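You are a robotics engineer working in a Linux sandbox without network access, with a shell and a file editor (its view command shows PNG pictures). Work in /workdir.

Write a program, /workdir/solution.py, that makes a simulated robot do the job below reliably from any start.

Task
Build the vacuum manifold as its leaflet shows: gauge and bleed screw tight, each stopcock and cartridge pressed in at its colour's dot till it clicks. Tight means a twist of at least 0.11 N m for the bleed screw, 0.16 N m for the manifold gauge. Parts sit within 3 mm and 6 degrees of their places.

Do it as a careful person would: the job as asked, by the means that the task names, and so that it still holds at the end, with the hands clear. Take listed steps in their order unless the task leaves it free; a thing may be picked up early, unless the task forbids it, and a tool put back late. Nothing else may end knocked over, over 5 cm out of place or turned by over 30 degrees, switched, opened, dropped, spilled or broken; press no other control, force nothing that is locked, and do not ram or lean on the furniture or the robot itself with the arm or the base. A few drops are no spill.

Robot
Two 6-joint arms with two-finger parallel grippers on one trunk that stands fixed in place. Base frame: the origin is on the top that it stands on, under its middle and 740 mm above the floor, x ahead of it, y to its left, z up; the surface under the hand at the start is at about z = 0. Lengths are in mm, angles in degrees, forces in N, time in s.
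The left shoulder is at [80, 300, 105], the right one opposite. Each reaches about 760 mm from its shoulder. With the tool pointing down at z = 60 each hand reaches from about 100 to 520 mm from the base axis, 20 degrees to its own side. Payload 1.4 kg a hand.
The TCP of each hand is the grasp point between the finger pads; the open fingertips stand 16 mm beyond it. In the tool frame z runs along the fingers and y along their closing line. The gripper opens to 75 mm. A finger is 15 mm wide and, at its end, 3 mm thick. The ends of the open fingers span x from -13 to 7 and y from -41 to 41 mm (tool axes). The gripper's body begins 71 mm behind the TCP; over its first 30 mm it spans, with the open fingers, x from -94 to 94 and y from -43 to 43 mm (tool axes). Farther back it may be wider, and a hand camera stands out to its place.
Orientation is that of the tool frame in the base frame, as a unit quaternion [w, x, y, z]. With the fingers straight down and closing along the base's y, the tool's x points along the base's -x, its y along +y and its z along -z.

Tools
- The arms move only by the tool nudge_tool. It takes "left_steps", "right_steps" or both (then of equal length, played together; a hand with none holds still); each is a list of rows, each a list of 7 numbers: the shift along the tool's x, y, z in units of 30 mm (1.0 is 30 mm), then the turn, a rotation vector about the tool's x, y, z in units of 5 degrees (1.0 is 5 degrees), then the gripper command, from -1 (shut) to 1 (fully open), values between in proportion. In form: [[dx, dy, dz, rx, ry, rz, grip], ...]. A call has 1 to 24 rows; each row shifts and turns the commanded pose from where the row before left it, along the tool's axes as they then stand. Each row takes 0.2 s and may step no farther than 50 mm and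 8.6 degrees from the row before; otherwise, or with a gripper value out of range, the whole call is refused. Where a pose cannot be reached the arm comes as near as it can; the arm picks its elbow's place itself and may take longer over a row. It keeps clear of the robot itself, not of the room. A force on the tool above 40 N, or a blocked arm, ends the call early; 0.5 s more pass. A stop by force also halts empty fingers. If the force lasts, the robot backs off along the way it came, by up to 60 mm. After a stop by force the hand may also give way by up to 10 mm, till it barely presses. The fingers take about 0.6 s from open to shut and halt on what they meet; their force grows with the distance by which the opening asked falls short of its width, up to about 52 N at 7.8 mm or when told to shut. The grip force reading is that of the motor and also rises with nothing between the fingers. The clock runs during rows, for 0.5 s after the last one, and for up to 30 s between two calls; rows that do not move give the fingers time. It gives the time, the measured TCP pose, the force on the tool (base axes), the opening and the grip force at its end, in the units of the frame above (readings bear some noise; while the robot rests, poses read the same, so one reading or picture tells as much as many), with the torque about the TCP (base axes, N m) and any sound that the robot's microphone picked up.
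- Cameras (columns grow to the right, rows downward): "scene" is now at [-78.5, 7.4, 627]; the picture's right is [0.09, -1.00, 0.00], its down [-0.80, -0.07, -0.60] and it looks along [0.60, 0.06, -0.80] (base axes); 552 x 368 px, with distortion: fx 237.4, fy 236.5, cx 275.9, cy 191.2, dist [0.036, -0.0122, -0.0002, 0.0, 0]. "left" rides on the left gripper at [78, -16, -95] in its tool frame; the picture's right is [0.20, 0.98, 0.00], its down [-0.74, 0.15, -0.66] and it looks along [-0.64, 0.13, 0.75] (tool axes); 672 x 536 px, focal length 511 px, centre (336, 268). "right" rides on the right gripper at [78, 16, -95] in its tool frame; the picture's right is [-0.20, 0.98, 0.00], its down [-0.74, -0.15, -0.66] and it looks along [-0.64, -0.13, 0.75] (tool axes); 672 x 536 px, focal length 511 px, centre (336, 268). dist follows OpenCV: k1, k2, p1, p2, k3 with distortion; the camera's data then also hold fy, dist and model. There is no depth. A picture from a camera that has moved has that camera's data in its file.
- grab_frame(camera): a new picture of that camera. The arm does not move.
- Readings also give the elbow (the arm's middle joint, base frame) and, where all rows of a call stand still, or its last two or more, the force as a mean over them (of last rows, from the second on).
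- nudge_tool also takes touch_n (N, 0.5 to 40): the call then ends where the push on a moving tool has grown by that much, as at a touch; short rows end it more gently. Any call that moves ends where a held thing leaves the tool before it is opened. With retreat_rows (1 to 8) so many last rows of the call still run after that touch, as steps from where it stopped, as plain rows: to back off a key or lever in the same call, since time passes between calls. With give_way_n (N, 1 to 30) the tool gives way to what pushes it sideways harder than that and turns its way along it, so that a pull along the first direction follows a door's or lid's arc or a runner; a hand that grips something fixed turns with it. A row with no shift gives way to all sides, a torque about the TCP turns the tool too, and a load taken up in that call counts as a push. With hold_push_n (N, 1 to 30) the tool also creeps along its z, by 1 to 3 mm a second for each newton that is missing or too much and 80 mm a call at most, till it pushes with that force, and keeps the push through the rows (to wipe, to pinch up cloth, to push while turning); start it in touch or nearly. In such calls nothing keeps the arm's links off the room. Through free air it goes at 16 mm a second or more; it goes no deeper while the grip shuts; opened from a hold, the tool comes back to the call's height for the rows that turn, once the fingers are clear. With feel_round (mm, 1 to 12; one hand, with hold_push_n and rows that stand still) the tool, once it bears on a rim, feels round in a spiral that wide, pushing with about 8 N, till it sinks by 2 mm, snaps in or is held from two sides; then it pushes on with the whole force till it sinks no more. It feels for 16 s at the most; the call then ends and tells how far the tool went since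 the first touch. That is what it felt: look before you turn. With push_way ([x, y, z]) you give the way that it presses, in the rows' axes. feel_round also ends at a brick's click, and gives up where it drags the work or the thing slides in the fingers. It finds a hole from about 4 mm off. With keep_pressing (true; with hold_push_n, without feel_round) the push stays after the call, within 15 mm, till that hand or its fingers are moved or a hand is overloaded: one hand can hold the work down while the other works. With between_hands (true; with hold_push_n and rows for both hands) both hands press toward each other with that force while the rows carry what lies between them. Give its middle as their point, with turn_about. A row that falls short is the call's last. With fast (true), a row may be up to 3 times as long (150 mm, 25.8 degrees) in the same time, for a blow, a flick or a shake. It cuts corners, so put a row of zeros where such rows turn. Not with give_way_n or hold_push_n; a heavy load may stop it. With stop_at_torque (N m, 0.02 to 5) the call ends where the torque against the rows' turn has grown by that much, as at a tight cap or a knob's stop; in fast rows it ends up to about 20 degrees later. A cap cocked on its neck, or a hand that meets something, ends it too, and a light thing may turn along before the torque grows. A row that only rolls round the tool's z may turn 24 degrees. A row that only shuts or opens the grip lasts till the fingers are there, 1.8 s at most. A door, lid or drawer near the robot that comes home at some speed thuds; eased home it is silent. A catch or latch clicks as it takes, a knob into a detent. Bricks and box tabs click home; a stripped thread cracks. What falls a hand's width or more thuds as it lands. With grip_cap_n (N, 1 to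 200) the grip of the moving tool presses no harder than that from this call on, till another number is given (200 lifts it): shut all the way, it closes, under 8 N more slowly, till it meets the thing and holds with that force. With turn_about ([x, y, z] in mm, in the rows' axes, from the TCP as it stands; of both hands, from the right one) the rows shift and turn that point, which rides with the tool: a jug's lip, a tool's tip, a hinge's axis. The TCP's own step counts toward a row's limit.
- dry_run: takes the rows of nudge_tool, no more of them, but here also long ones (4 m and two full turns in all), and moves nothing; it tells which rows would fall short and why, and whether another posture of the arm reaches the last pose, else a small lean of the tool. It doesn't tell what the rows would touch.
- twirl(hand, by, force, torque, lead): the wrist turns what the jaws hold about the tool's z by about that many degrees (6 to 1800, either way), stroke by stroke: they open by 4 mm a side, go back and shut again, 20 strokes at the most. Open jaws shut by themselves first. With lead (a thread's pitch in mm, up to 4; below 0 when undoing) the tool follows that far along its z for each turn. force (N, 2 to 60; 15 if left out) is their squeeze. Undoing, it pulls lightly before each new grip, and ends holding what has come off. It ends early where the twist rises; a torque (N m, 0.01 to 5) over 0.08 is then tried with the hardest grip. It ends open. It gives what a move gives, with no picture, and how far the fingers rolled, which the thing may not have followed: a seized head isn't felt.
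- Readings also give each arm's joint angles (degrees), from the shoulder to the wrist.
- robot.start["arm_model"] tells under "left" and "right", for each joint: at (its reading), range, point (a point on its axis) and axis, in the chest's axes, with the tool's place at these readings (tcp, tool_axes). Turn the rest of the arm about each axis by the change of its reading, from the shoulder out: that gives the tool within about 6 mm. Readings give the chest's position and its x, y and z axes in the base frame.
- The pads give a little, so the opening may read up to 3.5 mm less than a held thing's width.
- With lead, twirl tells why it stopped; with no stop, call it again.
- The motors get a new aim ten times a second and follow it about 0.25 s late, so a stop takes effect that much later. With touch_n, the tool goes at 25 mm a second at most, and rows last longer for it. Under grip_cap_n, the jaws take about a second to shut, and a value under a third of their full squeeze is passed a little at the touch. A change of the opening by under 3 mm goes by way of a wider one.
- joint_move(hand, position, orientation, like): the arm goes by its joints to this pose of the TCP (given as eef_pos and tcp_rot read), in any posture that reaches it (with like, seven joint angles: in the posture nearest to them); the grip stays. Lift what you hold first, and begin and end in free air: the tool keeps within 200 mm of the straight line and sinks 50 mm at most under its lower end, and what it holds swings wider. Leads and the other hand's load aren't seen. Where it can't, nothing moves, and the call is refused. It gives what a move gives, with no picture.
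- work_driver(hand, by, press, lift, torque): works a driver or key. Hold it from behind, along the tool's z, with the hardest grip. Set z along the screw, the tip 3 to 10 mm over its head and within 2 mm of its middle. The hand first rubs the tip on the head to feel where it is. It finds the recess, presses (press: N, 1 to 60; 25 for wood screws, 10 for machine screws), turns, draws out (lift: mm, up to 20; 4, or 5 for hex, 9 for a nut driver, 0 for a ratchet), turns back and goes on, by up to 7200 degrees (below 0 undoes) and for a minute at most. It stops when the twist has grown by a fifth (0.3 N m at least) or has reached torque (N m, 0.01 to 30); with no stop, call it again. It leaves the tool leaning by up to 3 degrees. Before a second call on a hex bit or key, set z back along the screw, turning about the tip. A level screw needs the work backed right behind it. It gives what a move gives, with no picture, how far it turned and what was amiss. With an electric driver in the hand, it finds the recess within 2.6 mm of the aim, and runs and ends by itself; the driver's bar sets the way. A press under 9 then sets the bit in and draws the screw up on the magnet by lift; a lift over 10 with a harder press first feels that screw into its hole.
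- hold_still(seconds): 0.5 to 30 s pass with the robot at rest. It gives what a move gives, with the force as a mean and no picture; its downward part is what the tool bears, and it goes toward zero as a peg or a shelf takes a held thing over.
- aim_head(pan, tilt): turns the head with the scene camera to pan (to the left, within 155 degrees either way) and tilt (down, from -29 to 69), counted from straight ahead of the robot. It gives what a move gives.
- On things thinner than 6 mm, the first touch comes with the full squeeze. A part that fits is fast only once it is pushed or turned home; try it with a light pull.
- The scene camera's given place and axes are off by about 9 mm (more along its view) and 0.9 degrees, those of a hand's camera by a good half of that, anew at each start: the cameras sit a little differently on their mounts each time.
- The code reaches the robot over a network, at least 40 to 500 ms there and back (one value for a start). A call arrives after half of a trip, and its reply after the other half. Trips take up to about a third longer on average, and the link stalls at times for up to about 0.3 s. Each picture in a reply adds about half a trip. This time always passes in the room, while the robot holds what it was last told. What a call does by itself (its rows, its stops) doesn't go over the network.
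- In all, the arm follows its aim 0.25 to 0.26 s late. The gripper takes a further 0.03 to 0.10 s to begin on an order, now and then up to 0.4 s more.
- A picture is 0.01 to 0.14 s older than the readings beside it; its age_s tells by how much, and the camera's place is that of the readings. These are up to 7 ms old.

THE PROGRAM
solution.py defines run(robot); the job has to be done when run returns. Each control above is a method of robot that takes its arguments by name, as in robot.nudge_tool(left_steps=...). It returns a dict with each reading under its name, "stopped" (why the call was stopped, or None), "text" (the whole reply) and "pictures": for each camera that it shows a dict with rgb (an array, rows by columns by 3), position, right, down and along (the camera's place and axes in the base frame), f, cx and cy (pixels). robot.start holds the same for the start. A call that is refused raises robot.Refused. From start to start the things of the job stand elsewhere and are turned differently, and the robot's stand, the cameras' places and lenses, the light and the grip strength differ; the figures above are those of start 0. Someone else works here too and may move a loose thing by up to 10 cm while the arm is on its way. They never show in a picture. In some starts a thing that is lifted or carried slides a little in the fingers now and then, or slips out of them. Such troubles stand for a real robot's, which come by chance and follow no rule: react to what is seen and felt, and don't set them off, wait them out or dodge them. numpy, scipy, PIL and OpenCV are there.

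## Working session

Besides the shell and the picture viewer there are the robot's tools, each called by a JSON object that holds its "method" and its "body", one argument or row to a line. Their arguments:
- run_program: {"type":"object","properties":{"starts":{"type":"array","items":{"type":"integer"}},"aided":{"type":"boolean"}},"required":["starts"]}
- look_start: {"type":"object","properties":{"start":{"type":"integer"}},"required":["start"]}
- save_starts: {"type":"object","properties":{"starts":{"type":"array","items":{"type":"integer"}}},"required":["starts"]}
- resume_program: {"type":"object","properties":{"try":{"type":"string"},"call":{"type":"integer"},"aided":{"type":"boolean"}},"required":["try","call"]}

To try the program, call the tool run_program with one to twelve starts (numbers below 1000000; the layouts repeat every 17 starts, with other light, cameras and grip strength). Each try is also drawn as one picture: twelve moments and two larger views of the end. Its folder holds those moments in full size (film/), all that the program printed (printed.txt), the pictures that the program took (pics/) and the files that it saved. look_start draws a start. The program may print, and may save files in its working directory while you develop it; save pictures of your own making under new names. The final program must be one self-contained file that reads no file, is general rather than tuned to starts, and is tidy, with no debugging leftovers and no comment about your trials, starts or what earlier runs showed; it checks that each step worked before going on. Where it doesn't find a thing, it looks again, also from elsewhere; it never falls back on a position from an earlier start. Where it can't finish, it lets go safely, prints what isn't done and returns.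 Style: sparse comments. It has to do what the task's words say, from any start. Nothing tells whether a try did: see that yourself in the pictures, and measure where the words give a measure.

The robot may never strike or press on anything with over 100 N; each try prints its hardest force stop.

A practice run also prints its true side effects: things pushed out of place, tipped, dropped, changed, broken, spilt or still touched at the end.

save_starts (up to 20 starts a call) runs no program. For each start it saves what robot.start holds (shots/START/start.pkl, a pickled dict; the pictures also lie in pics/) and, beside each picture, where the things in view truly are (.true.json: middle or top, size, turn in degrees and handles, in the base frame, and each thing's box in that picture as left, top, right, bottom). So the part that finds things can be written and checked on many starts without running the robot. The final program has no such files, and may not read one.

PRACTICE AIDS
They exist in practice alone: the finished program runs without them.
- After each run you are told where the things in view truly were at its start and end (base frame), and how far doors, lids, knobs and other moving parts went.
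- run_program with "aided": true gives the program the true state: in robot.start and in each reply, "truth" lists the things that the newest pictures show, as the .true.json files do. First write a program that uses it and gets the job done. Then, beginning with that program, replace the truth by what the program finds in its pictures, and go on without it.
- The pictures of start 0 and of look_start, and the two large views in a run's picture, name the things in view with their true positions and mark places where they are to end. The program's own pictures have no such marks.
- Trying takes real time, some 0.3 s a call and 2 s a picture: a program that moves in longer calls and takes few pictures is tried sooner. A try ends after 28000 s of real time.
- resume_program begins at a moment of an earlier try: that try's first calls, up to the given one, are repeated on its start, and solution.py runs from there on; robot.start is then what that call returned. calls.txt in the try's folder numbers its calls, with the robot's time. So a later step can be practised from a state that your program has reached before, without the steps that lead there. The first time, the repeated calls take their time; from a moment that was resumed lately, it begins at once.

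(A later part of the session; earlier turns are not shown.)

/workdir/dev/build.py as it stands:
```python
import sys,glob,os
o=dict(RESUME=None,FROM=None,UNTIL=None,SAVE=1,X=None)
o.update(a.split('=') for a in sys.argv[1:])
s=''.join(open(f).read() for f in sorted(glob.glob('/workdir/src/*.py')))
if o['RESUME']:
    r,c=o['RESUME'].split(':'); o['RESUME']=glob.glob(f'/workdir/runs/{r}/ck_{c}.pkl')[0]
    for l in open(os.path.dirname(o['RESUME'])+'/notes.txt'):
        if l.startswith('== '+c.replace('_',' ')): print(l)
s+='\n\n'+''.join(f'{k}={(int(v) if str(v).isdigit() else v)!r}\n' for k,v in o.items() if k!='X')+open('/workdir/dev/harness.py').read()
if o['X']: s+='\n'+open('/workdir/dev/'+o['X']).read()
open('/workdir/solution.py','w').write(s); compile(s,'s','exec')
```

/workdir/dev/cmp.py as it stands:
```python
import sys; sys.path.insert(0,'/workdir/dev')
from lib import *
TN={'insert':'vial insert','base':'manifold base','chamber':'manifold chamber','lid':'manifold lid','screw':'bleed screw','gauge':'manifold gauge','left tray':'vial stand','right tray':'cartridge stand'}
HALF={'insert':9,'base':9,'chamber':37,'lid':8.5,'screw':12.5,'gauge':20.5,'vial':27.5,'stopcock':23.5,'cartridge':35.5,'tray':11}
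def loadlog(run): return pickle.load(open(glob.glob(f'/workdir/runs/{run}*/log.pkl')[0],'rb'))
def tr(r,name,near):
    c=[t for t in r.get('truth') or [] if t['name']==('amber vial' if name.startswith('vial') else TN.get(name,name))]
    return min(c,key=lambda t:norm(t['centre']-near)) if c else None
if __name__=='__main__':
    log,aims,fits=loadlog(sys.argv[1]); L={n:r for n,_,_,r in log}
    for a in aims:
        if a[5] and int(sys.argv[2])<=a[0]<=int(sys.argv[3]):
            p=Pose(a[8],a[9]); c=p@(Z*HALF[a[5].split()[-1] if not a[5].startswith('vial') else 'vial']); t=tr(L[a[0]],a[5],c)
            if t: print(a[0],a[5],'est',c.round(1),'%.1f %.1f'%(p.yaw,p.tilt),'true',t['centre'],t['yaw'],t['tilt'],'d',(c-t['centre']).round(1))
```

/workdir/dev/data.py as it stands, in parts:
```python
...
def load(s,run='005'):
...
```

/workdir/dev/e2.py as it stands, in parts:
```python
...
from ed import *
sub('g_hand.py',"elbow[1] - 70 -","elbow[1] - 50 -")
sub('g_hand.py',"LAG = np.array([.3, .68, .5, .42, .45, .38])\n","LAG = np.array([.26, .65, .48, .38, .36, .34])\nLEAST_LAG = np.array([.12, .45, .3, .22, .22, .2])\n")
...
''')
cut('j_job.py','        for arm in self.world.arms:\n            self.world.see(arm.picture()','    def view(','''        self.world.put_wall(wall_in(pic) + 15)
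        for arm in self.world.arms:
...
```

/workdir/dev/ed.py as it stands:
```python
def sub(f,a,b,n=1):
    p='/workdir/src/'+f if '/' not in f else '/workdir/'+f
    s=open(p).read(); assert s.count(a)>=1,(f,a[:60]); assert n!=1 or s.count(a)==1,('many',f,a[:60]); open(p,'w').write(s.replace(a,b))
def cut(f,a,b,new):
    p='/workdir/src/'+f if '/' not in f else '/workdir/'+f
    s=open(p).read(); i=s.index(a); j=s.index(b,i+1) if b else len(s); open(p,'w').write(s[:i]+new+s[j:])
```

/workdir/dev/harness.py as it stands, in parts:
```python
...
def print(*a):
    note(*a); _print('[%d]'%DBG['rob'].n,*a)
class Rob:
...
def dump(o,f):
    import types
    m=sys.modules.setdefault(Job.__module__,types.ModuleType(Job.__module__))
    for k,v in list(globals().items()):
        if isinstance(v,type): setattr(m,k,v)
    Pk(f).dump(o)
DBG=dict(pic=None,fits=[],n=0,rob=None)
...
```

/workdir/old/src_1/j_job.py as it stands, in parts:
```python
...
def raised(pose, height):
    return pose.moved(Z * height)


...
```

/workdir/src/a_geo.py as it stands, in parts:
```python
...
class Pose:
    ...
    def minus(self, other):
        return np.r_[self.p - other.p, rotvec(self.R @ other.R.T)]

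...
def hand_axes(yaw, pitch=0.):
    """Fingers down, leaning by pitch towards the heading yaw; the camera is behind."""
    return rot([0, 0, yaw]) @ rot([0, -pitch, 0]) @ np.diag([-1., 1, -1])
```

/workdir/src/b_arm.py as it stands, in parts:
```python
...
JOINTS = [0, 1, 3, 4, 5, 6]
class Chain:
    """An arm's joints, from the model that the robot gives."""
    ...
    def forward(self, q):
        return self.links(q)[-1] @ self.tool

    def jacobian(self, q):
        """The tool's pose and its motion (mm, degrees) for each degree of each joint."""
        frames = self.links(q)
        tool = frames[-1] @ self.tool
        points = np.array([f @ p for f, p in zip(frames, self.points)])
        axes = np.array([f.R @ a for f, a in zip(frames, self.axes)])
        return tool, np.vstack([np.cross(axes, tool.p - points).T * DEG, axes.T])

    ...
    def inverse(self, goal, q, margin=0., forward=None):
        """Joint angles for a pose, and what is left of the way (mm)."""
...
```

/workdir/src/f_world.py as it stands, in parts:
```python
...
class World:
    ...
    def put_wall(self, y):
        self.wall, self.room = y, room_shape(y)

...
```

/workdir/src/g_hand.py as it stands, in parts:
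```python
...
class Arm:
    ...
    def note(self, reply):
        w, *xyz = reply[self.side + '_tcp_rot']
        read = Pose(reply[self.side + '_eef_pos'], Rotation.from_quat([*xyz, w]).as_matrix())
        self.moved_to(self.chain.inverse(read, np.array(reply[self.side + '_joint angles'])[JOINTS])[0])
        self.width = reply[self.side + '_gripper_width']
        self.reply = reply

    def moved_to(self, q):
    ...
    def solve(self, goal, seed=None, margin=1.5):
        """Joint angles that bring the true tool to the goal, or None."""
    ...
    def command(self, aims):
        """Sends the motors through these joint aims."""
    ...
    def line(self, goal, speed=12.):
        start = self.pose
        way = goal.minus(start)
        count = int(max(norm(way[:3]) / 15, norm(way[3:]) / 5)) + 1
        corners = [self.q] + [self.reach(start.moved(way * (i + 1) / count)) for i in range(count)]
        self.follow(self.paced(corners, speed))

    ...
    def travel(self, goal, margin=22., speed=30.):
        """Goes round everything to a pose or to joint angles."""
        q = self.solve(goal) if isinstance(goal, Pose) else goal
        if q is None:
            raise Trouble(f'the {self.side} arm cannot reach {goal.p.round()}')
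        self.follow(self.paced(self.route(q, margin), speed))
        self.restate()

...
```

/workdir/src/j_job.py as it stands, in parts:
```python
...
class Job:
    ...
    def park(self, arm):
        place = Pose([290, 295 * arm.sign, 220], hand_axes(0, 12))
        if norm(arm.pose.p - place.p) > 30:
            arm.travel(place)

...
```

{"method": "run_program", "body": {
  "starts": [1,2,3,4,5,6],
  "aided": true
}}

```text
start 1: the program ran to its end; ended at 125 s after 51 calls; force stops 0; side effects: none; picture: runs/011_start1/film.png
truly, at the start (base frame, mm): manifold base middle [295.0, -52.0, 9.0], turned -91.0 degrees; vial insert middle [185.0, -59.0, 9.0], turned -79.0 degrees; amber vial middle [280.0, 239.0, 32.0], turned -126.0 degrees; amber vial middle [250.0, 197.0, 32.0], turned -126.0 degrees; amber vial middle [319.0, 211.0, 32.0], turned -126.0 degrees; amber vial middle [289.0, 169.0, 32.0], turned -126.0 degrees; manifold chamber middle [499.0, -116.0, 37.0], turned -91.0 degrees; manifold lid middle [395.0, -51.0, 9.0], turned -86.0 degrees; bleed screw middle [228.0, 276.0, 26.0], turned -126.0 degrees; manifold gauge middle [198.0, 234.0, 33.0], turned -126.0 degrees; red stopcock middle [345.0, -290.0, 31.0], turned -102.0 degrees; yellow stopcock middle [259.0, -271.0, 31.0], turned -102.0 degrees; green stopcock middle [387.0, -299.0, 31.0], turned -102.0 degrees; blue stopcock middle [302.0, -280.0, 31.0], turned -102.0 degrees; red cartridge middle [296.0, -328.0, 40.0], turned -102.0 degrees; yellow cartridge middle [382.0, -347.0, 40.0], turned -102.0 degrees
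truly, at the end (base frame, mm): manifold base middle [295.0, -52.0, 9.0], turned -91.0 degrees; vial insert middle [284.0, 7.0, 27.0], turned -89.0 degrees; amber vial middle [250.0, 197.0, 32.0], turned -126.0 degrees; amber vial middle [289.0, 169.0, 32.0], turned -126.0 degrees; manifold chamber middle [499.0, -116.0, 37.0], turned -91.0 degrees; manifold lid middle [395.0, -51.0, 9.0], turned -86.0 degrees; manifold gauge middle [198.0, 234.0, 33.0], turned -126.0 degrees; red stopcock middle [345.0, -290.0, 31.0], turned -102.0 degrees; yellow stopcock middle [259.0, -271.0, 31.0], turned -102.0 degrees; green stopcock middle [387.0, -299.0, 31.0], turned -102.0 degrees; blue stopcock middle [302.0, -280.0, 31.0], turned -102.0 degrees; red cartridge middle [296.0, -328.0, 40.0], turned -102.0 degrees; yellow cartridge middle [382.0, -347.0, 40.0], turned -102.0 degrees; green cartridge middle [253.0, -319.0, 40.0], turned -102.0 degrees; blue cartridge middle [339.0, -337.0, 40.0], turned -102.0 degrees; cartridge stand middle [322.0, -309.0, 14.0], turned -102.0 degrees
[48] ENDED Dropped('the insert slipped out of the left hand')

start 2: the program ran to its end; ended at 118 s after 35 calls; force stops 0; side effects: none; picture: runs/011_start2/film.png
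truly, at the start (base frame, mm): manifold base middle [260.0, 24.0, 9.0], turned -91.0 degrees; vial insert middle [159.0, -46.0, 9.0], turned -71.0 degrees; amber vial middle [302.0, 333.0, 32.0], turned -88.0 degrees; amber vial middle [304.0, 281.0, 32.0], turned -88.0 degrees; amber vial middle [350.0, 335.0, 32.0], turned -88.0 degrees; amber vial middle [352.0, 283.0, 32.0], turned -88.0 degrees; manifold chamber middle [460.0, 10.0, 37.0], turned -87.0 degrees; manifold lid middle [367.0, 80.0, 9.0], turned -85.0 degrees; bleed screw middle [238.0, 331.0, 26.0], turned -88.0 degrees; manifold gauge middle [240.0, 279.0, 33.0], turned -88.0 degrees; red stopcock middle [270.0, -219.0, 31.0], turned -110.0 degrees; yellow stopcock middle [187.0, -189.0, 31.0], turned -110.0 degrees; green stopcock middle [311.0, -234.0, 31.0], turned -110.0 degrees; blue stopcock middle [228.0, -204.0, 31.0], turned -110.0 degrees; red cartridge middle [216.0, -251.0, 40.0], turned -110.0 degrees; yellow cartridge middle [299.0, -281.0, 40.0], turned -110.0 degrees
truly, at the end (base frame, mm): manifold base middle [260.0, 24.0, 9.0], turned -91.0 degrees; vial insert middle [159.0, -46.0, 9.0], turned -71.0 degrees; amber vial middle [302.0, 333.0, 32.0], turned -88.0 degrees; amber vial middle [304.0, 281.0, 32.0], turned -88.0 degrees; amber vial middle [350.0, 335.0, 32.0], turned -88.0 degrees; amber vial middle [352.0, 283.0, 32.0], turned -88.0 degrees; manifold chamber middle [460.0, 10.0, 37.0], turned -87.0 degrees; manifold lid middle [367.0, 80.0, 9.0], turned -85.0 degrees; bleed screw middle [238.0, 331.0, 26.0], turned -88.0 degrees; manifold gauge middle [240.0, 279.0, 33.0], turned -88.0 degrees; red stopcock middle [270.0, -219.0, 31.0], turned -110.0 degrees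; yellow stopcock middle [187.0, -189.0, 31.0], turned -110.0 degrees; green stopcock middle [311.0, -234.0, 31.0], turned -110.0 degrees; blue stopcock middle [228.0, -204.0, 31.0], turned -110.0 degrees; red cartridge middle [216.0, -251.0, 40.0], turned -110.0 degrees; yellow cartridge middle [299.0, -281.0, 40.0], turned -110.0 degrees
[32] ENDED Trouble('the left arm cannot reach [290. 295. 220.]')

start 3: the program ran to its end; ended at 677 s after 332 calls; force stops 0; side effects: none; picture: runs/011_start3/film.png
truly, at the start (base frame, mm): manifold base middle [297.0, 13.0, 9.0], turned -89.0 degrees; vial insert middle [170.0, -12.0, 9.0], turned -85.0 degrees; amber vial middle [330.0, 324.0, 32.0], turned -63.0 degrees; amber vial middle [354.0, 277.0, 32.0], turned -63.0 degrees; amber vial middle [373.0, 345.0, 32.0], turned -63.0 degrees; amber vial middle [397.0, 299.0, 32.0], turned -63.0 degrees; manifold chamber middle [504.0, 15.0, 37.0], turned -87.0 degrees; manifold lid middle [405.0, 11.0, 9.0], turned -98.0 degrees; bleed screw middle [273.0, 295.0, 26.0], turned -63.0 degrees; manifold gauge middle [297.0, 248.0, 33.0], turned -63.0 degrees; red stopcock middle [317.0, -232.0, 31.0], turned -75.0 degrees; yellow stopcock middle [232.0, -255.0, 31.0], turned -75.0 degrees; green stopcock middle [359.0, -221.0, 31.0], turned -75.0 degrees; blue stopcock middle [274.0, -244.0, 31.0], turned -75.0 degrees; red cartridge middle [291.0, -289.0, 40.0], turned -75.0 degrees; yellow cartridge middle [376.0, -266.0, 40.0], turned -75.0 degrees
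truly, at the end (base frame, mm): manifold base middle [297.0, 13.0, 9.0], turned -89.0 degrees; vial insert middle [297.0, 58.0, 20.0], turned -89.0 degrees; amber vial middle [297.0, 40.0, 39.0], turned -179.0 degrees; amber vial middle [296.0, 113.0, 39.0], turned -18.0 degrees; amber vial middle [296.0, 76.0, 39.0], turned -150.0 degrees; manifold chamber middle [297.0, 13.0, 48.0], turned -89.0 degrees; manifold lid middle [298.0, 13.0, 87.0], turned -89.0 degrees; bleed screw middle [299.0, -36.0, 105.0], turned -59.0 degrees; manifold gauge middle [297.0, 248.0, 34.0], turned -63.0 degrees; red stopcock middle [317.0, -232.0, 31.0], turned -75.0 degrees; yellow stopcock middle [232.0, -255.0, 31.0], turned -75.0 degrees; green stopcock middle [359.0, -221.0, 31.0], turned -75.0 degrees; blue stopcock middle [274.0, -244.0, 31.0], turned -75.0 degrees; red cartridge middle [291.0, -289.0, 40.0], turned -75.0 degrees; yellow cartridge middle [376.0, -266.0, 40.0], turned -75.0 degrees; green cartridge middle [248.0, -300.0, 40.0], turned -75.0 degrees
[326] the right arm cannot reach [297. -36. 147.]; trying again
[327] the right arm cannot reach [297. -36. 147.]; trying again
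[328] the right arm cannot reach [297. -36. 147.]; trying again
[329] the right arm cannot reach [297. -36. 147.]; trying again
[329] ENDED Trouble('the screw could not be fitted')

start 4: the program ran to its end; ended at 77 s after 21 calls; force stops 0; side effects: none; picture: runs/011_start4/film.png
truly, at the start (base frame, mm): manifold base middle [305.0, -53.0, 9.0], turned -87.0 degrees; vial insert middle [197.0, -2.0, 9.0], turned -93.0 degrees; amber vial middle [358.0, 229.0, 32.0], turned -85.0 degrees; amber vial middle [362.0, 177.0, 32.0], turned -85.0 degrees; amber vial middle [406.0, 232.0, 32.0], turned -85.0 degrees; amber vial middle [410.0, 181.0, 32.0], turned -85.0 degrees; manifold chamber middle [520.0, -112.0, 37.0], turned -93.0 degrees; manifold lid middle [412.0, -8.0, 9.0], turned -93.0 degrees; bleed screw middle [294.0, 223.0, 26.0], turned -85.0 degrees; manifold gauge middle [299.0, 172.0, 33.0], turned -85.0 degrees; red stopcock middle [331.0, -252.0, 31.0], turned -75.0 degrees; yellow stopcock middle [246.0, -275.0, 31.0], turned -75.0 degrees; green stopcock middle [373.0, -240.0, 31.0], turned -75.0 degrees; blue stopcock middle [288.0, -263.0, 31.0], turned -75.0 degrees; red cartridge middle [305.0, -309.0, 40.0], turned -75.0 degrees; yellow cartridge middle [390.0, -285.0, 40.0], turned -75.0 degrees
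truly, at the end (base frame, mm): manifold base middle [305.0, -53.0, 9.0], turned -87.0 degrees; vial insert middle [197.0, -2.0, 9.0], turned -93.0 degrees; amber vial middle [358.0, 229.0, 32.0], turned -85.0 degrees; amber vial middle [362.0, 177.0, 32.0], turned -85.0 degrees; amber vial middle [406.0, 232.0, 32.0], turned -85.0 degrees; amber vial middle [410.0, 181.0, 32.0], turned -85.0 degrees; manifold chamber middle [520.0, -112.0, 37.0], turned -93.0 degrees; manifold lid middle [412.0, -8.0, 9.0], turned -93.0 degrees; bleed screw middle [294.0, 223.0, 26.0], turned -85.0 degrees; manifold gauge middle [299.0, 172.0, 33.0], turned -85.0 degrees; red stopcock middle [331.0, -252.0, 31.0], turned -75.0 degrees; yellow stopcock middle [246.0, -275.0, 31.0], turned -75.0 degrees; green stopcock middle [373.0, -240.0, 31.0], turned -75.0 degrees; blue stopcock middle [288.0, -263.0, 31.0], turned -75.0 degrees; red cartridge middle [305.0, -309.0, 40.0], turned -75.0 degrees; yellow cartridge middle [390.0, -285.0, 40.0], turned -75.0 degrees
[18] ENDED Trouble('the right arm cannot reach [ 290. -295.  220.]')

start 5: the program ran to its end; ended at 64 s after 21 calls; force stops 0; side effects: none; picture: runs/011_start5/film.png
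truly, at the start (base frame, mm): manifold base middle [314.0, 25.0, 9.0], turned -91.0 degrees; vial insert middle [197.0, -3.0, 9.0], turned -81.0 degrees; amber vial middle [315.0, 282.0, 32.0], turned -121.0 degrees; amber vial middle [288.0, 237.0, 32.0], turned -121.0 degrees; amber vial middle [356.0, 257.0, 32.0], turned -121.0 degrees; amber vial middle [329.0, 212.0, 32.0], turned -121.0 degrees; manifold chamber middle [498.0, -30.0, 37.0], turned -84.0 degrees; manifold lid middle [412.0, 20.0, 9.0], turned -90.0 degrees; bleed screw middle [260.0, 314.0, 26.0], turned -121.0 degrees; manifold gauge middle [233.0, 270.0, 33.0], turned -121.0 degrees; red stopcock middle [329.0, -241.0, 31.0], turned -104.0 degrees; yellow stopcock middle [243.0, -219.0, 31.0], turned -104.0 degrees; green stopcock middle [371.0, -252.0, 31.0], turned -104.0 degrees; blue stopcock middle [286.0, -230.0, 31.0], turned -104.0 degrees; red cartridge middle [278.0, -278.0, 40.0], turned -104.0 degrees; yellow cartridge middle [364.0, -299.0, 40.0], turned -104.0 degrees
truly, at the end (base frame, mm): manifold base middle [314.0, 25.0, 9.0], turned -91.0 degrees; vial insert middle [197.0, -3.0, 9.0], turned -81.0 degrees; amber vial middle [315.0, 282.0, 32.0], turned -121.0 degrees; amber vial middle [288.0, 237.0, 32.0], turned -121.0 degrees; amber vial middle [356.0, 257.0, 32.0], turned -121.0 degrees; amber vial middle [329.0, 212.0, 32.0], turned -121.0 degrees; manifold chamber middle [498.0, -30.0, 37.0], turned -84.0 degrees; manifold lid middle [412.0, 20.0, 9.0], turned -90.0 degrees; bleed screw middle [260.0, 314.0, 26.0], turned -121.0 degrees; manifold gauge middle [233.0, 270.0, 33.0], turned -121.0 degrees; red stopcock middle [329.0, -241.0, 31.0], turned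 -104.0 degrees; yellow stopcock middle [243.0, -219.0, 31.0], turned -104.0 degrees; green stopcock middle [371.0, -252.0, 31.0], turned -104.0 degrees; blue stopcock middle [286.0, -230.0, 31.0], turned -104.0 degrees; red cartridge middle [278.0, -278.0, 40.0], turned -104.0 degrees; yellow cartridge middle [364.0, -299.0, 40.0], turned -104.0 degrees
[18] ENDED Trouble('the right arm cannot reach [ 290. -295.  220.]')

start 6: the program ran to its end; ended at 103 s after 38 calls; force stops 0; side effects: none; picture: runs/011_start6/film.png
truly, at the start (base frame, mm): manifold base middle [313.0, 14.0, 9.0], turned -91.0 degrees; vial insert middle [196.0, 54.0, 9.0], turned -77.0 degrees; amber vial middle [434.0, 281.0, 32.0], turned -100.0 degrees; amber vial middle [425.0, 230.0, 32.0], turned -100.0 degrees; amber vial middle [481.0, 273.0, 32.0], turned -100.0 degrees; amber vial middle [472.0, 221.0, 32.0], turned -100.0 degrees; manifold chamber middle [502.0, 56.0, 37.0], turned -95.0 degrees; manifold lid middle [405.0, -36.0, 9.0], turned -91.0 degrees; bleed screw middle [371.0, 292.0, 26.0], turned -100.0 degrees; manifold gauge middle [362.0, 241.0, 33.0], turned -100.0 degrees; red stopcock middle [365.0, -218.0, 31.0], turned -92.0 degrees; yellow stopcock middle [277.0, -216.0, 31.0], turned -92.0 degrees; green stopcock middle [408.0, -219.0, 31.0], turned -92.0 degrees; blue stopcock middle [321.0, -217.0, 31.0], turned -92.0 degrees; red cartridge middle [324.0, -265.0, 40.0], turned -92.0 degrees; yellow cartridge middle [412.0, -267.0, 40.0], turned -92.0 degrees
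truly, at the end (base frame, mm): manifold base middle [299.0, -46.0, 9.0], turned -91.0 degrees; vial insert middle [196.0, 54.0, 9.0], turned -77.0 degrees; amber vial middle [434.0, 281.0, 32.0], turned -100.0 degrees; amber vial middle [425.0, 230.0, 32.0], turned -100.0 degrees; amber vial middle [481.0, 273.0, 32.0], turned -100.0 degrees; amber vial middle [472.0, 221.0, 32.0], turned -100.0 degrees; manifold chamber middle [502.0, 56.0, 37.0], turned -95.0 degrees; manifold lid middle [405.0, -36.0, 9.0], turned -91.0 degrees; bleed screw middle [371.0, 292.0, 26.0], turned -100.0 degrees; manifold gauge middle [362.0, 241.0, 33.0], turned -100.0 degrees; red stopcock middle [365.0, -218.0, 31.0], turned -92.0 degrees; yellow stopcock middle [277.0, -216.0, 31.0], turned -92.0 degrees; green stopcock middle [408.0, -219.0, 31.0], turned -92.0 degrees; blue stopcock middle [321.0, -217.0, 31.0], turned -92.0 degrees; red cartridge middle [324.0, -265.0, 40.0], turned -92.0 degrees; yellow cartridge middle [412.0, -267.0, 40.0], turned -92.0 degrees
[35] ENDED Trouble('the left arm cannot reach [290. 295. 220.]')
```

```bash
cd /workdir; tail -22 runs/011_start1/notes.txt | cut -c1-250 | grep -v '^ *File\|~~\|^    '; grep -v 'nudge_tool\|joint_move' runs/011_start3/notes.txt | cut -c1-150 | head -90
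```

```text
<run_path>.Dropped: the insert slipped out of the left hand

  [48] ENDED Dropped('the insert slipped out of the left hand')
== end call 51 483s cpu 134
== insert call 37 434s cpu 131
  [38] plan left cost 11 [-3.   0.  25.5] [ 0.  0. -1.]
  [45] before grip [-0.5 -0.4 -0.8  0.  -0.1 -0.2]
  [48] in hand [-0.1  0.  -0.7  0.2 -0.2 -0.2] 31.5
  [56] hover [-0.3  0.   8.2 -0.2 -0.1  0.1] [-0.1, -0.1, 0.7] 
  [57] sunk [ 1.3 -0.   7.2 -0.7  0.  -0.2] [-1.0, 2.5, 1.1] 
  [58] pushed [ 1.2 -0.2  6.5 -0.4 -0.3 -0.2] [1.5, 0.2, 2.9] 
  [67] hover [ 0.8 -0.3 10.1 -0.  -0.1  0. ] [-0.9, 0.5, -0.3] 
  [68] sunk [ 0.2 -0.8  8.1 -0.6  0.6  0. ] [-0.7, 1.3, 1.5] 
  [69] pushed [ 0.7 -1.1  7.1 -0.2  0.   0.1] [0.0, -2.6, 3.8] 
  [72] hover [ 0.   0.2 10.8  0.2 -0.1 -0. ] [0.0, 1.0, 0.3] 
  [73] sunk [-0.7 -0.1  7.6 -0.4  0.6 -0.1] [-0.6, 3.0, 2.0] 
  [74] pushed [-0.5 -0.5  7.  -0.2  0.2 -0.1] [-0.3, 0.4, 3.0] 
  [83] hover [ 0.6  1.3 10.1  0.3 -0.6  0.1] [-1.0, -0.1, -0.1] 
  [84] sunk [ 1.4  1.6  7.5 -0.2  0.   0. ] [-2.0, 2.2, -0.1] 
  [85] pushed [ 1.4  1.3  6.9  0.1 -0.1 -0. ] [-0.1, -0.6, 2.5] 
  [94] hover [-0.3 -0.6  7.9 -0.1  0.  -0. ] [-0.6, 0.5, -0.7] 
  [95] sunk [-0.9 -0.6  3.7 -0.4  0.7 -0.1] [-0.7, 1.4, -0.5] 
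  [97] pressed 4 [-0.7 -0.5 -0.1 -0.1  0.1  0.2] [0.5, -1.2, 3.6] 
  [101] left at [-0.9 -0.3  0.3  0.3  0.1  0.2] True
== vial 1 call 101 612s cpu 151
  [102] plan left cost 10 [-0. -3. 49.] [ 0.  0. -1.]
  [112] before grip [-0.3 -0.4 -0.5 -0.2 -0.2 -0.3]
  [115] in hand [-0.1  0.3 -1.3 -0.6  0.1 -0.3] 17.0
  [124] hover [ 0.2  0.1 19.5 -0.1 -0.1  0.1] [0.5, -1.6, 0.1] 
  [125] sunk [-0.   0.2 15.  -0.2  0.4  0.2] [-0.8, 1.7, -1.8] 
  [127] pressed 4 [-0.1  0.6 -0.3 -0.1 -0.  -0.1] [-0.6, 1.0, 3.2] 
  [131] pic 131 right tray 0.46 n24 s1 BAD
  [131] left at [-0.4  0.4  0.3 -0.2 -0.1 -0. ] True
== vial 2 call 131 722s cpu 165
  [132] plan left cost 13 [-0. -3. 49.] [ 0.  0. -1.]
  [143] before grip [0.4 0.8 0.6 0.  0.1 0.1]
  [146] in hand [ 0.   1.8 -0.5 -1.8 -0.6  0.1] 16.8
  [157] hover [ 0.1 -0.1 19.9 -0.2 -0.   0.1] [0.6, 0.0, 0.3] 
  [158] sunk [-0.8 -0.7 13.9 -0.8  1.   0.1] [-0.8, 0.8, -0.5] 
  [160] pressed 4 [-0.3 -0.7  0.7 -0.1  0.2  0.1] [-0.6, 0.7, 3.6] 
  [164] left at [ 0.  -0.9  0.4 -0.4 -0.1 -0. ] True
== vial 3 call 164 873s cpu 193
  [165] plan left cost 12 [-1.5 -2.6 49. ] [ 0.  0. -1.]
  [175] before grip [-0.4  0.4  0.5  0.1  0.2 -0.1]
  [178] in hand [ 0.2  0.1 -0.1 -0.1  0.9  0.1] 16.5
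  [189] hover [ 0.4  0.7 20.8 -0.  -0.1 -0.3] [-0.5, -0.5, 0.2] 
  [190] sunk [-0.5 -0.5 14.8 -0.8  0.9 -0.3] [-0.4, 1.4, 0.1] 
  [192] pressed 4 [ 0.4 -0.8  0.1 -0.2 -0.   0.1] [-0.3, -0.2, 4.1] 
  [196] left at [ 0.  -0.3  0.  -0.5 -0.  -0. ] True
== vial 4 call 196 982s cpu 207
  [197] plan left cost 12 [-0.8 -2.9 49. ] [ 0.  0. -1.]
  [206] before grip [-0.3 -0.7 -0.8 -0.2  0.1  0.1]
  [209] in hand [ 0.1  0.1  0.2 -1.7 -0.4  0.1] 16.3
  [219] hover [-0.1 -0.2 20.6 -0.  -0.1  0.1] [0.1, -1.0, -0.4] 
  [220] sunk [-0.4 -0.4 13.9 -1.   0.5 -0.1] [-1.2, -0.5, -0.6] 
  [222] pressed 4 [-0.7 -0.2 -1.   0.   0.3  0.1] [-0.9, -0.4, 5.2] 
  [226] pic 226 insert 0.83 n74 s43 BAD
  [226] left at [-0.3 -0.2  0.4 -0.7  0.2 -0. ] True
== chamber call 226 1108s cpu 225
  [227] plan left cost 28 [-6.6  0.  70.4] [ 0.5  0.  -0.9]
  [238] before grip [-2.4 -3.  -3.  -0.9  0.6 -0.1]
  [241] in hand [-3.1  0.  -2.6 -0.8  0.5  0.1] 57.6
  [244] pic 244 chamber 0.08 n38 s63 BAD
  [249] pic 249 base 0.53 n18 s0 BAD
  [256] hover [ 0.5  0.2  9.1  0.1 -0.2 -0. ] [-0.3, 0.4, -2.7] 
  [257] sunk [ 0.  -0.7  3.9 -0.5  0.3  0. ] [-1.3, 0.3, -2.7] 
  [258] pushed [-0.3 -1.2  1.  -0.5  0.3 -0.2] [1.1, -1.0, -0.2] 
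  [259] pressed 4 [-0.5 -0.8  0.4 -0.3  0.3 -0.2] [-0.3, -0.6, 0.7] 
  [263] left at [-0.5  0.2  0.   0.2 -0.  -0. ] True
== lid call 263 1328s cpu 272
  [264] plan right cost 17 [ 4.1 -0.  25.5] [-0.1  0.  -1. ]
  [272] before grip [-0.6 -0.4 -0.  -0.  -0.1  0. ]
  [275] in hand [-0.1  0.1 -2.6  0.3 -0.2 -0.1] 57.8
  [278] pic 278 chamber 0.00 n0 s0 BAD; chamber 0.00 n0 s0 BAD; chamber 0.00 n0 s0 BAD
  [283] pic 283 chamber 0.00 n0 s0 BAD; chamber 0.00 n0 s0 BAD; chamber 0.00 n0 s0 BAD
  [284] pic 284 chamber 0.51 n191 s1 BAD
  [289] hover [ 0.1  0.1  8.4  0.4 -0.3  0.1] [0.9, 0.6, -1.7] 
  [290] sunk [-0.8  0.5  6.3  0.3 -0.4  0. ] [-1.0, -1.7, -1.4] 
  [291] pushed [ 0.2 -1.2  3.2 -0.3 -0.5  0.2] [0.7, 0.0, -1.5] 
  [293] pressed 4 [-0.4 -0.7 -0.1 -0.3  0.   0.1] [1.4, 2.0, 2.3] 
  [297] left at [ 0.  -0.2  0.  -0.   0.   0.1] True
== screw call 297 1507s cpu 300
  [298] plan left cost 16 [-4.3  0.  28.9] [ 0.2  0.  -1. ]
  [307] before grip [-0.5 -0.2 -0.4 -0.1  0.1  0. ]
  [310] in hand [-0.1  0.1 -0.7 -0.1  1.7  0.1] 20.6
  [318] hover [-0.1 -0.2  7.   0.1 -0.1  0. ] [0.2, 0.8, -1.3] 
  [319] sunk [ 0.2 -0.   1.2 -0.4  0.6  0.4] [-1.2, 1.8, -2.3] 
  [320] pressed 4 [ 0.1  0.5  0.2 -0.1  0.2  0.2] [1.1, -3.1, 6.6] 
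  [324] left at [ 0.1  0.3  0.4 -0.   0.  -0. ] True
  [326] the right arm cannot reach [297. -36. 147.]; trying again
  [327] the right arm cannot reach [297. -36. 147.]; trying again
  [328] the right arm cannot reach [297. -36. 147.]; trying again
  [329] the right arm cannot reach [297. -36. 147.]; trying again
  [329] Traceback (most recent call last):
```

```bash
cd /workdir; cat > dev/l3.py <<'E'
import sys; sys.path.insert(0,'/workdir/dev')
from cmp import *
log,aims,fits=loadlog(sys.argv[1]); L={n:(nm,k,r) for n,nm,k,r in log}
np.set_printoptions(precision=2,suppress=True,linewidth=200,floatmode='fixed',sign=' ')
for lo,hi in zip(sys.argv[2::2],sys.argv[3::2]):
  last={}
  for a in aims:
    p=last.get(a[1]); last[a[1]]=a
    if int(lo)<=a[0]<=int(hi) and p: print(a[0],a[1][0],L[a[0]][0][:2],'daim',a[2]-p[2],'dq',a[3]-p[3],'lag',a[2]-a[3])
  print()
E
python dev/l3.py 011_start3 118 125 150 158 232 238; python - <<'E'
import sys; sys.path.insert(0,'/workdir/dev')
from cmp import *
log,aims,fits=loadlog('011_start1')
for n,nm,k,r in log[-6:-3]: print(n,nm,r['stopped'],r['left_gripper_width'],[l for l in r['text'].split('\n') if not l.startswith(('left_','right_','truth','chest','head'))])
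print([t for t in log[-3][3]['truth'] if 'insert' in t['name']])
E
```

```text
119 l nu daim [-0.02 -1.36  5.16 -4.08  0.70 -0.03] dq [-0.04 -0.10  4.85 -4.02  0.39 -0.16] lag [ 0.23 -0.63 -0.09 -0.12  0.54 -0.30]
121 l nu daim [-0.47 -0.07 -0.77  0.56  0.30  0.57] dq [-0.15 -0.16  0.19 -0.08  0.41 -0.05] lag [-0.09 -0.54 -1.06  0.52  0.43  0.33]
122 l nu daim [-0.09  1.07 -0.75  0.29 -0.70  0.12] dq [-0.11  0.25 -1.63  0.70 -0.29  0.15] lag [-0.07  0.27 -0.18  0.11  0.02  0.30]
123 l nu daim [ 0.00 -0.85  1.34 -0.68  0.35  0.00] dq [ 0.01 -0.18  1.16 -0.67  0.10  0.01] lag [-0.09 -0.40 -0.00  0.10  0.27  0.29]
124 l nu daim [ 0.00  0.00  0.00 -0.37  0.09  0.00] dq [-0.09  0.09 -0.16  0.07 -0.00  0.01] lag [ 0.01 -0.49  0.16 -0.33  0.37  0.28]
125 l nu daim [ 0.00  1.99 -0.72  0.00  0.00  0.00] dq [ 0.06  0.60  0.19 -0.32  0.15  0.21] lag [-0.05  0.90 -0.75 -0.01  0.22  0.07]

150 l nu daim [ 0.54  1.34  4.06 -4.46  0.02  0.82] dq [ 0.36  0.38  3.33 -3.95 -0.07  0.19] lag [ 0.11  0.54  0.49 -0.47 -0.21  0.49]
152 l nu daim [ 0.00  0.00  0.00 -0.17 -0.18  0.13] dq [ 0.04  0.06  0.10 -0.38  0.04  0.36] lag [ 0.07  0.48  0.39 -0.27 -0.43  0.25]
153 l nu daim [ 0.00  0.00  0.00  0.57 -0.13 -0.63] dq [-0.00 -0.11  0.29 -0.07 -0.02 -0.17] lag [ 0.07  0.60  0.10  0.37 -0.54 -0.21]
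154 l nu daim [ 0.16 -1.09 -0.73  0.24  0.83  0.45] dq [-0.10 -0.01 -0.16  0.40 -0.04 -0.10] lag [ 0.34 -0.48 -0.47  0.21  0.32  0.33]
155 l nu daim [ 0.00  0.00  0.00 -0.74 -0.70  0.03] dq [ 0.10  0.13 -0.18 -0.10 -0.21  0.10] lag [ 0.24 -0.61 -0.29 -0.43 -0.18  0.27]
156 l nu daim [ 0.00  0.00  0.00 -0.06  0.51  0.00] dq [-0.02  0.03 -0.08 -0.06  0.02 -0.02] lag [ 0.25 -0.64 -0.21 -0.42  0.31  0.29]
157 l nu daim [ 0.00  0.00  0.00  0.71  0.09  0.00] dq [ 0.05 -0.07  0.05  0.04  0.11  0.05] lag [ 0.21 -0.57 -0.25  0.25  0.28  0.24]
158 l nu daim [ 0.00  2.24 -0.34  0.00  0.00  0.00] dq [ 0.07  1.23 -0.23  0.19  0.15  0.08] lag [ 0.14  0.44 -0.36  0.06  0.13  0.17]

232 l nu daim [-0.38 -1.89  4.33 -2.60 -0.25 -0.19] dq [-0.26 -0.63  4.34 -2.42 -0.17  0.15] lag [-0.24 -0.29 -0.69  0.24 -0.44 -0.54]
234 l nu daim [-0.04 -1.66  7.11 -5.65 -0.08  0.20] dq [-0.13 -1.28  6.98 -5.62 -0.15 -0.12] lag [-0.15 -0.67 -0.56  0.21 -0.37 -0.22]
235 l nu daim [ 0.45 -0.17 -0.72  0.40  0.70  0.59] dq [ 0.19 -0.13  0.05 -0.03  0.14  0.10] lag [ 0.12 -0.71 -1.33  0.63  0.19  0.26]
236 l nu daim [ 0.11 -0.03 -0.79  0.42  0.00  0.06] dq [ 0.13 -0.13 -1.92  0.77  0.08  0.07] lag [ 0.10 -0.61 -0.20  0.27  0.11  0.25]
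237 l nu daim [ 0.07  1.15  1.64 -0.81 -0.36  0.00] dq [ 0.02  0.30  0.62 -0.15 -0.17 -0.04] lag [ 0.14  0.24  0.82 -0.38 -0.08  0.29]
238 l nu daim [ 0.00  0.00  0.00  0.87 -0.19 -0.53] dq [-0.01  0.04  0.64  0.68  0.09 -0.09] lag [ 0.15  0.20  0.18 -0.20 -0.36 -0.15]

46 nudge_tool None 31.2 ['t: 119.9', "left joints allow a turn about the tool's z of: [110.0, -130.0]"]Traceback (most recent call last):
  File "<stdin>", line 4, in <module>
KeyError: 'left_gripper_width'
```

```bash
cd /workdir; python - <<'E'
import sys; sys.path.insert(0,'/workdir/dev')
from cmp import *
log,aims,fits=loadlog('011_start1')
for n,nm,k,r in log[-5:-3]: print(n,nm,r['stopped'],r.get('left_gripper_width'),[l for l in r['text'].split('\n') if not l.startswith(('left_','right_','truth','chest','head'))])
print([t for t in log[-3][3]['truth'] if 'insert' in t['name']])
log,aims,fits=loadlog('011_start3'); L={n:(nm,k,r) for n,nm,k,r in log}
np.set_printoptions(precision=2,suppress=True,linewidth=200,floatmode='fixed',sign=' ')
for a in aims:
    if 150<=a[0]<=158 or 234<=a[0]<=237:
        r=L[a[0]][2]; print(a[0],np.array(r['left_joint angles'])[JOINTS],a[3]-np.array(r['left_joint angles'])[JOINTS],r['left_eef_pos'],r['left_tcp_rot'],'| R',r['right_eef_pos'],r['right_tcp_rot'])
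E
```

```text
47 grab_frame None None ['taken']
48 nudge_tool stopped in row 9 (left hand): the held thing left the tool; the commanded pose is now the measured one 24.2 ['t: 124.7', "left joints allow a turn about the tool's z of: [80.0, -160.0]", 'stopped in row 9 (left hand): the held thing left the tool; the commanded pose is now the measured one']
[{'name': 'vial insert', 'centre': [284.0, 7.0, 27.0], 'size': [136.0, 32.0, 18.0], 'yaw': -89.0, 'tilt': 0, 'foot_top_z': [18.0, 36.0]}]
150 [ 53.40  25.40  83.10  70.70  90.60 -34.80] [-0.03  0.04 -0.13  0.05  0.00 -0.05] [291.7, 33.5, 82.3] [0.008, 0.696, 0.718, 0.004] | R [296.3, -296.7, 223.4] [0.126, 0.027, 0.992, 0.003]
152 [ 53.40  25.40  83.20  70.30  90.60 -34.50] [ 0.01  0.10 -0.13  0.07  0.04  0.01] [292.0, 32.5, 81.4] [0.01, 0.694, 0.72, 0.004] | R [296.3, -296.7, 223.4] [0.126, 0.027, 0.992, 0.003]
153 [ 53.40  25.50  83.30  70.40  90.60 -34.70] [ 0.01 -0.11  0.06 -0.10  0.02  0.05] [291.5, 33.3, 80.9] [0.009, 0.695, 0.719, 0.004] | R [296.3, -296.7, 223.4] [0.126, 0.027, 0.992, 0.003]
154 [ 53.30  25.40  83.20  70.70  90.70 -34.70] [ 0.00 -0.03  0.00  0.00 -0.12 -0.06] [291.4, 34.4, 81.8] [0.007, 0.695, 0.719, 0.004] | R [296.3, -296.7, 223.3] [0.126, 0.027, 0.992, 0.003]
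155 [ 53.40  25.40  83.10  70.50  90.30 -34.70] [ 0.00  0.10 -0.08  0.11  0.08  0.04] [291.1, 32.7, 81.6] [0.008, 0.695, 0.719, 0.002] | R [296.3, -296.7, 223.3] [0.126, 0.027, 0.992, 0.003]
156 [ 53.40  25.40  83.10  70.40  90.40 -34.70] [-0.01  0.13 -0.16  0.14 -0.00  0.03] [291.6, 32.3, 81.7] [0.009, 0.695, 0.719, 0.002] | R [296.3, -296.7, 223.3] [0.126, 0.027, 0.992, 0.003]
157 [ 53.40  25.40  83.10  70.50  90.50 -34.60] [ 0.03  0.06 -0.11  0.08  0.01 -0.03] [291.4, 32.6, 82.0] [0.009, 0.695, 0.719, 0.003] | R [296.3, -296.7, 223.3] [0.126, 0.027, 0.992, 0.003]
158 [ 53.50  26.70  82.70  70.80  90.70 -34.70] [ 0.00 -0.01  0.06 -0.03 -0.04  0.15] [291.2, 32.8, 75.9] [-0.001, 0.695, 0.719, 0.006] | R [296.3, -296.7, 223.3] [0.126, 0.027, 0.992, 0.003]
234 [ 28.40  49.30  47.60  64.20  64.80 -53.50] [-0.04  0.05 -0.02  0.03 -0.08 -0.01] [502.0, 17.2, 71.8] [0.203, 0.658, 0.704, -0.176] | R [296.0, -296.9, 223.2] [0.125, 0.027, 0.992, 0.003]
235 [ 28.50  49.20  47.60  64.20  64.90 -53.40] [ 0.04  0.02  0.03  0.00 -0.04 -0.01] [501.2, 16.1, 72.6] [0.203, 0.658, 0.703, -0.175] | R [296.0, -296.9, 223.2] [0.125, 0.027, 0.992, 0.003]
236 [ 28.60  49.10  45.70  65.10  64.90 -53.40] [ 0.07 -0.01  0.01 -0.13  0.04  0.06] [503.8, 13.6, 83.2] [0.213, 0.659, 0.7, -0.172] | R [296.0, -296.9, 223.2] [0.125, 0.027, 0.992, 0.003]
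237 [ 28.70  49.30  46.60  64.70  64.80 -53.30] [-0.01  0.09 -0.28  0.13 -0.03 -0.08] [502.0, 13.8, 77.5] [0.207, 0.659, 0.701, -0.175] | R [296.0, -296.9, 223.2] [0.125, 0.027, 0.992, 0.003]
```

```bash
cd /workdir; cat > dev/l4.py <<'E'
import sys; sys.path.insert(0,'/workdir/dev')
from cmp import *
ims=[np.full((440,440,3),255,np.uint8) for _ in range(6)]
res=[]
for run in sys.argv[1:]:
    log,aims,fits=loadlog(run); L={n:(nm,k,r) for n,nm,k,r in log}
    st=pickle.load(open('shots/%d/start.pkl'%(int(run.split('start')[1])%17),'rb'))
    for side in('left','right'):
        A=[a for a in aims if a[1]==side and a[0] in L]; ch=Chain(st,side)
        Q=lambda a:np.array(L[a[0]][2][side+'_joint angles'])[JOINTS]
        for p,a in zip(A,A[1:]):
            res.append(ch.forward(Q(a)).p-L[a[0]][2][side+'_eef_pos'])
            if a[5] in('chamber','lid') or L[a[0]][2]['stopped'] or abs(a[4][:3]).max()>2.2 or L[a[0]][0]!='nudge_tool': continue
            rows=len(L[a[0]][1][side+'_steps'])
            for j in range(6):
                x,y=a[2][j]-Q(p)[j],a[2][j]-Q(a)[j]
                x=np.clip(x,-2.7,2.7)+np.random.randn()*.01
                cv2.circle(ims[j],(int(220+80*x),int(220-130*y)),2,(255,0,0) if rows<=2 else (0,0,255),-1)
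for j,im in enumerate(ims):
    for v in(-1,-.5,0,.5,1): cv2.line(im,(0,int(220-130*v)),(440,int(220-130*v)),(190,190,190),1); cv2.line(im,(int(220+160*v),0),(int(220+160*v),440),(190,190,190),1)
    cv2.putText(im,'J%d'%(j+1),(5,20),0,.7,(0,0,0),2)
cv2.imwrite('v/a.png',np.vstack([np.hstack(ims[:3]),np.hstack(ims[3:])]))
print(np.mean(res,0),np.std(res,0))
E
python dev/l4.py 011_start3 011_start1 010_start2 010_start3 010_start1
```

```text
[-0.03  0.07 -0.12] [0.22 0.23 0.24]
```

View /workdir/v/a.png

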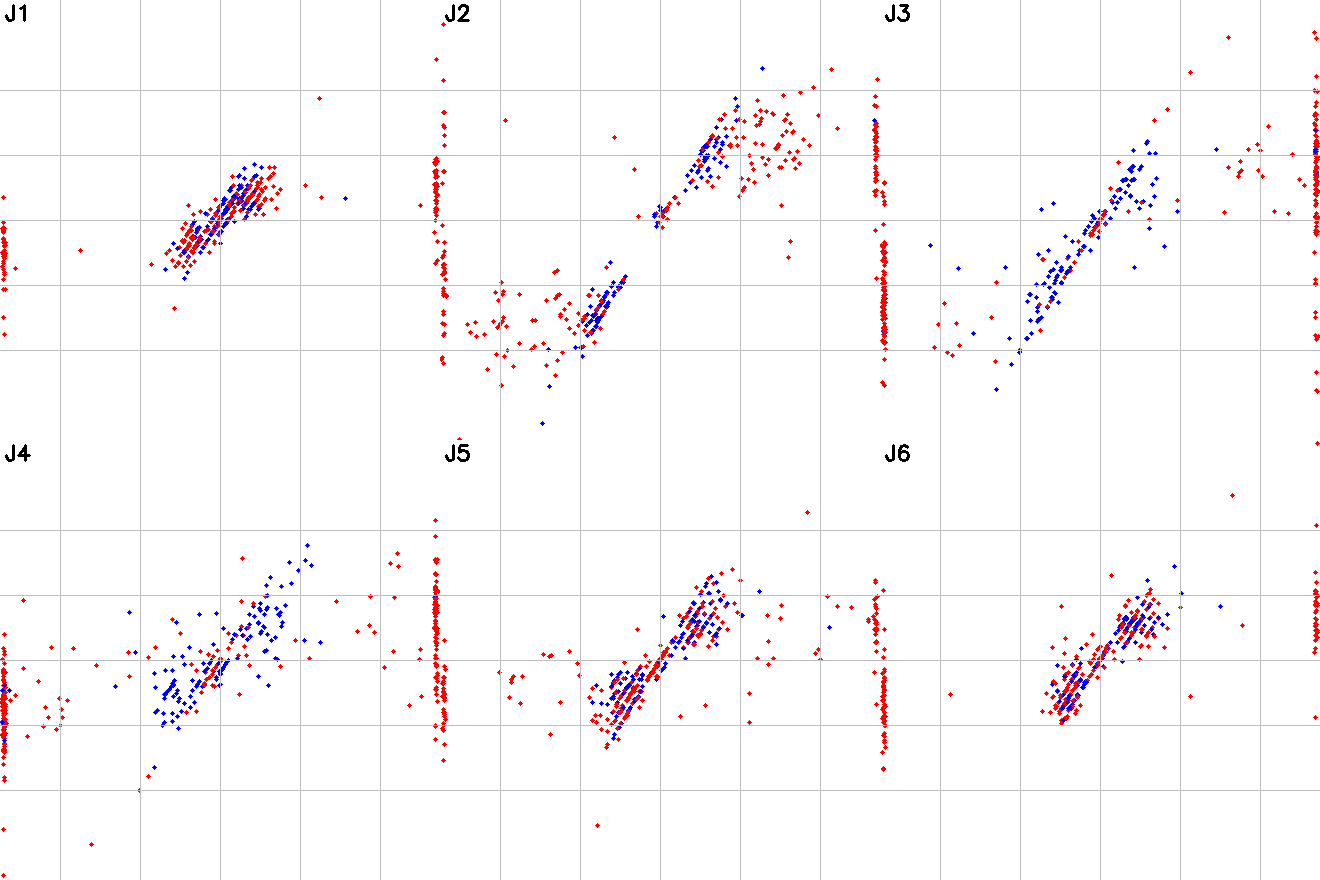

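```bash
cd /workdir; cat > dev/e3.py <<'E'
import sys; sys.path.insert(0,'/workdir/dev')
from ed import *
sub('g_hand.py','''        self.moved_to(self.chain.inverse(read, np.array(reply[self.side + '_joint angles'])[JOINTS])[0])
''','''        q = np.array(reply[self.side + '_joint angles'])[JOINTS]
        pose, J = self.chain.jacobian(q)
        trust = np.array([.2, .2, .2, .1, .1, .1])
        self.moved_to(q + np.linalg.solve(np.eye(6) + J.T @ (trust[:, None] * J), J.T @ (trust * read.minus(pose))))
''')
sub('j_job.py',"Pose([290, 295 * arm.sign, 220], hand_axes(0, 12))","Pose([310, 295 * arm.sign, 215], hand_axes(0, 24))")
E
python dev/e3.py; cat > dev/xb.py <<'E'
def run(robot):
    rob=DBG['rob']=Rob(robot); job=Job(rob); job.world.put_wall(-440); arm=job.left; out={}
    def rec(key): out.setdefault(key,[]).append(np.r_[arm.aim,arm.q,arm.pose.p])
    for name,goal in (('near',Pose([290,40,125],hand_axes(-90,0))),('far',Pose([480,60,150],hand_axes(-20,25)))):
        arm.travel(goal); q0=arm.q.copy()
        for j in (1,2,3,4):
            d=.15 if j<3 else .1
            for s in [1]*12+[-1]*20+[1]*8:
                a=arm.aim.copy(); a[j]+=s*d; arm.command([a]); rec((name,'step',j))
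        for k in range(5):
            arm.line(raised(goal,10),6); rec((name,'up'))
            arm.line(goal,6); rec((name,'down'))
        rng=np.random.default_rng(1)
        for k in range(8):
            a=q0+rng.normal(size=6)*.4
            arm.command([a+(-1)**i*np.array([.5,1.1,1.3,.8,.7,.6])*(1-i/12) for i in range(12)]+[a]); rec((name,'dither'))
    pickle.dump(out,open('out.pkl','wb'))
E
python dev/build.py X=xb.py
```

```text
(no output)
```

{"method": "run_program", "body": {
  "starts": [3],
  "aided": true
}}

```text
start 3: the program ran to its end; ended at 380 s after 360 calls; force stops 0; side effects: none; picture: runs/012_start3/film.png
truly, at the start (base frame, mm): manifold base middle [297.0, 13.0, 9.0], turned -89.0 degrees; vial insert middle [170.0, -12.0, 9.0], turned -85.0 degrees; amber vial middle [330.0, 324.0, 32.0], turned -63.0 degrees; amber vial middle [354.0, 277.0, 32.0], turned -63.0 degrees; amber vial middle [373.0, 345.0, 32.0], turned -63.0 degrees; amber vial middle [397.0, 299.0, 32.0], turned -63.0 degrees; manifold chamber middle [504.0, 15.0, 37.0], turned -87.0 degrees; manifold lid middle [405.0, 11.0, 9.0], turned -98.0 degrees; bleed screw middle [273.0, 295.0, 26.0], turned -63.0 degrees; manifold gauge middle [297.0, 248.0, 33.0], turned -63.0 degrees; red stopcock middle [317.0, -232.0, 31.0], turned -75.0 degrees; yellow stopcock middle [232.0, -255.0, 31.0], turned -75.0 degrees; green stopcock middle [359.0, -221.0, 31.0], turned -75.0 degrees; blue stopcock middle [274.0, -244.0, 31.0], turned -75.0 degrees; red cartridge middle [291.0, -289.0, 40.0], turned -75.0 degrees; yellow cartridge middle [376.0, -266.0, 40.0], turned -75.0 degrees
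truly, at the end (base frame, mm): manifold base middle [297.0, 13.0, 9.0], turned -89.0 degrees; vial insert middle [170.0, -12.0, 9.0], turned -85.0 degrees; amber vial middle [354.0, 277.0, 32.0], turned -63.0 degrees; amber vial middle [373.0, 345.0, 32.0], turned -63.0 degrees; amber vial middle [397.0, 299.0, 32.0], turned -63.0 degrees; manifold chamber middle [504.0, 15.0, 37.0], turned -87.0 degrees; manifold lid middle [405.0, 11.0, 9.0], turned -98.0 degrees; bleed screw middle [273.0, 295.0, 26.0], turned -63.0 degrees; manifold gauge middle [297.0, 248.0, 33.0], turned -63.0 degrees; red stopcock middle [317.0, -232.0, 31.0], turned -75.0 degrees; yellow stopcock middle [232.0, -255.0, 31.0], turned -75.0 degrees; green stopcock middle [359.0, -221.0, 31.0], turned -75.0 degrees; blue stopcock middle [274.0, -244.0, 31.0], turned -75.0 degrees; red cartridge middle [291.0, -289.0, 40.0], turned -75.0 degrees; yellow cartridge middle [376.0, -266.0, 40.0], turned -75.0 degrees; green cartridge middle [248.0, -300.0, 40.0], turned -75.0 degrees
```

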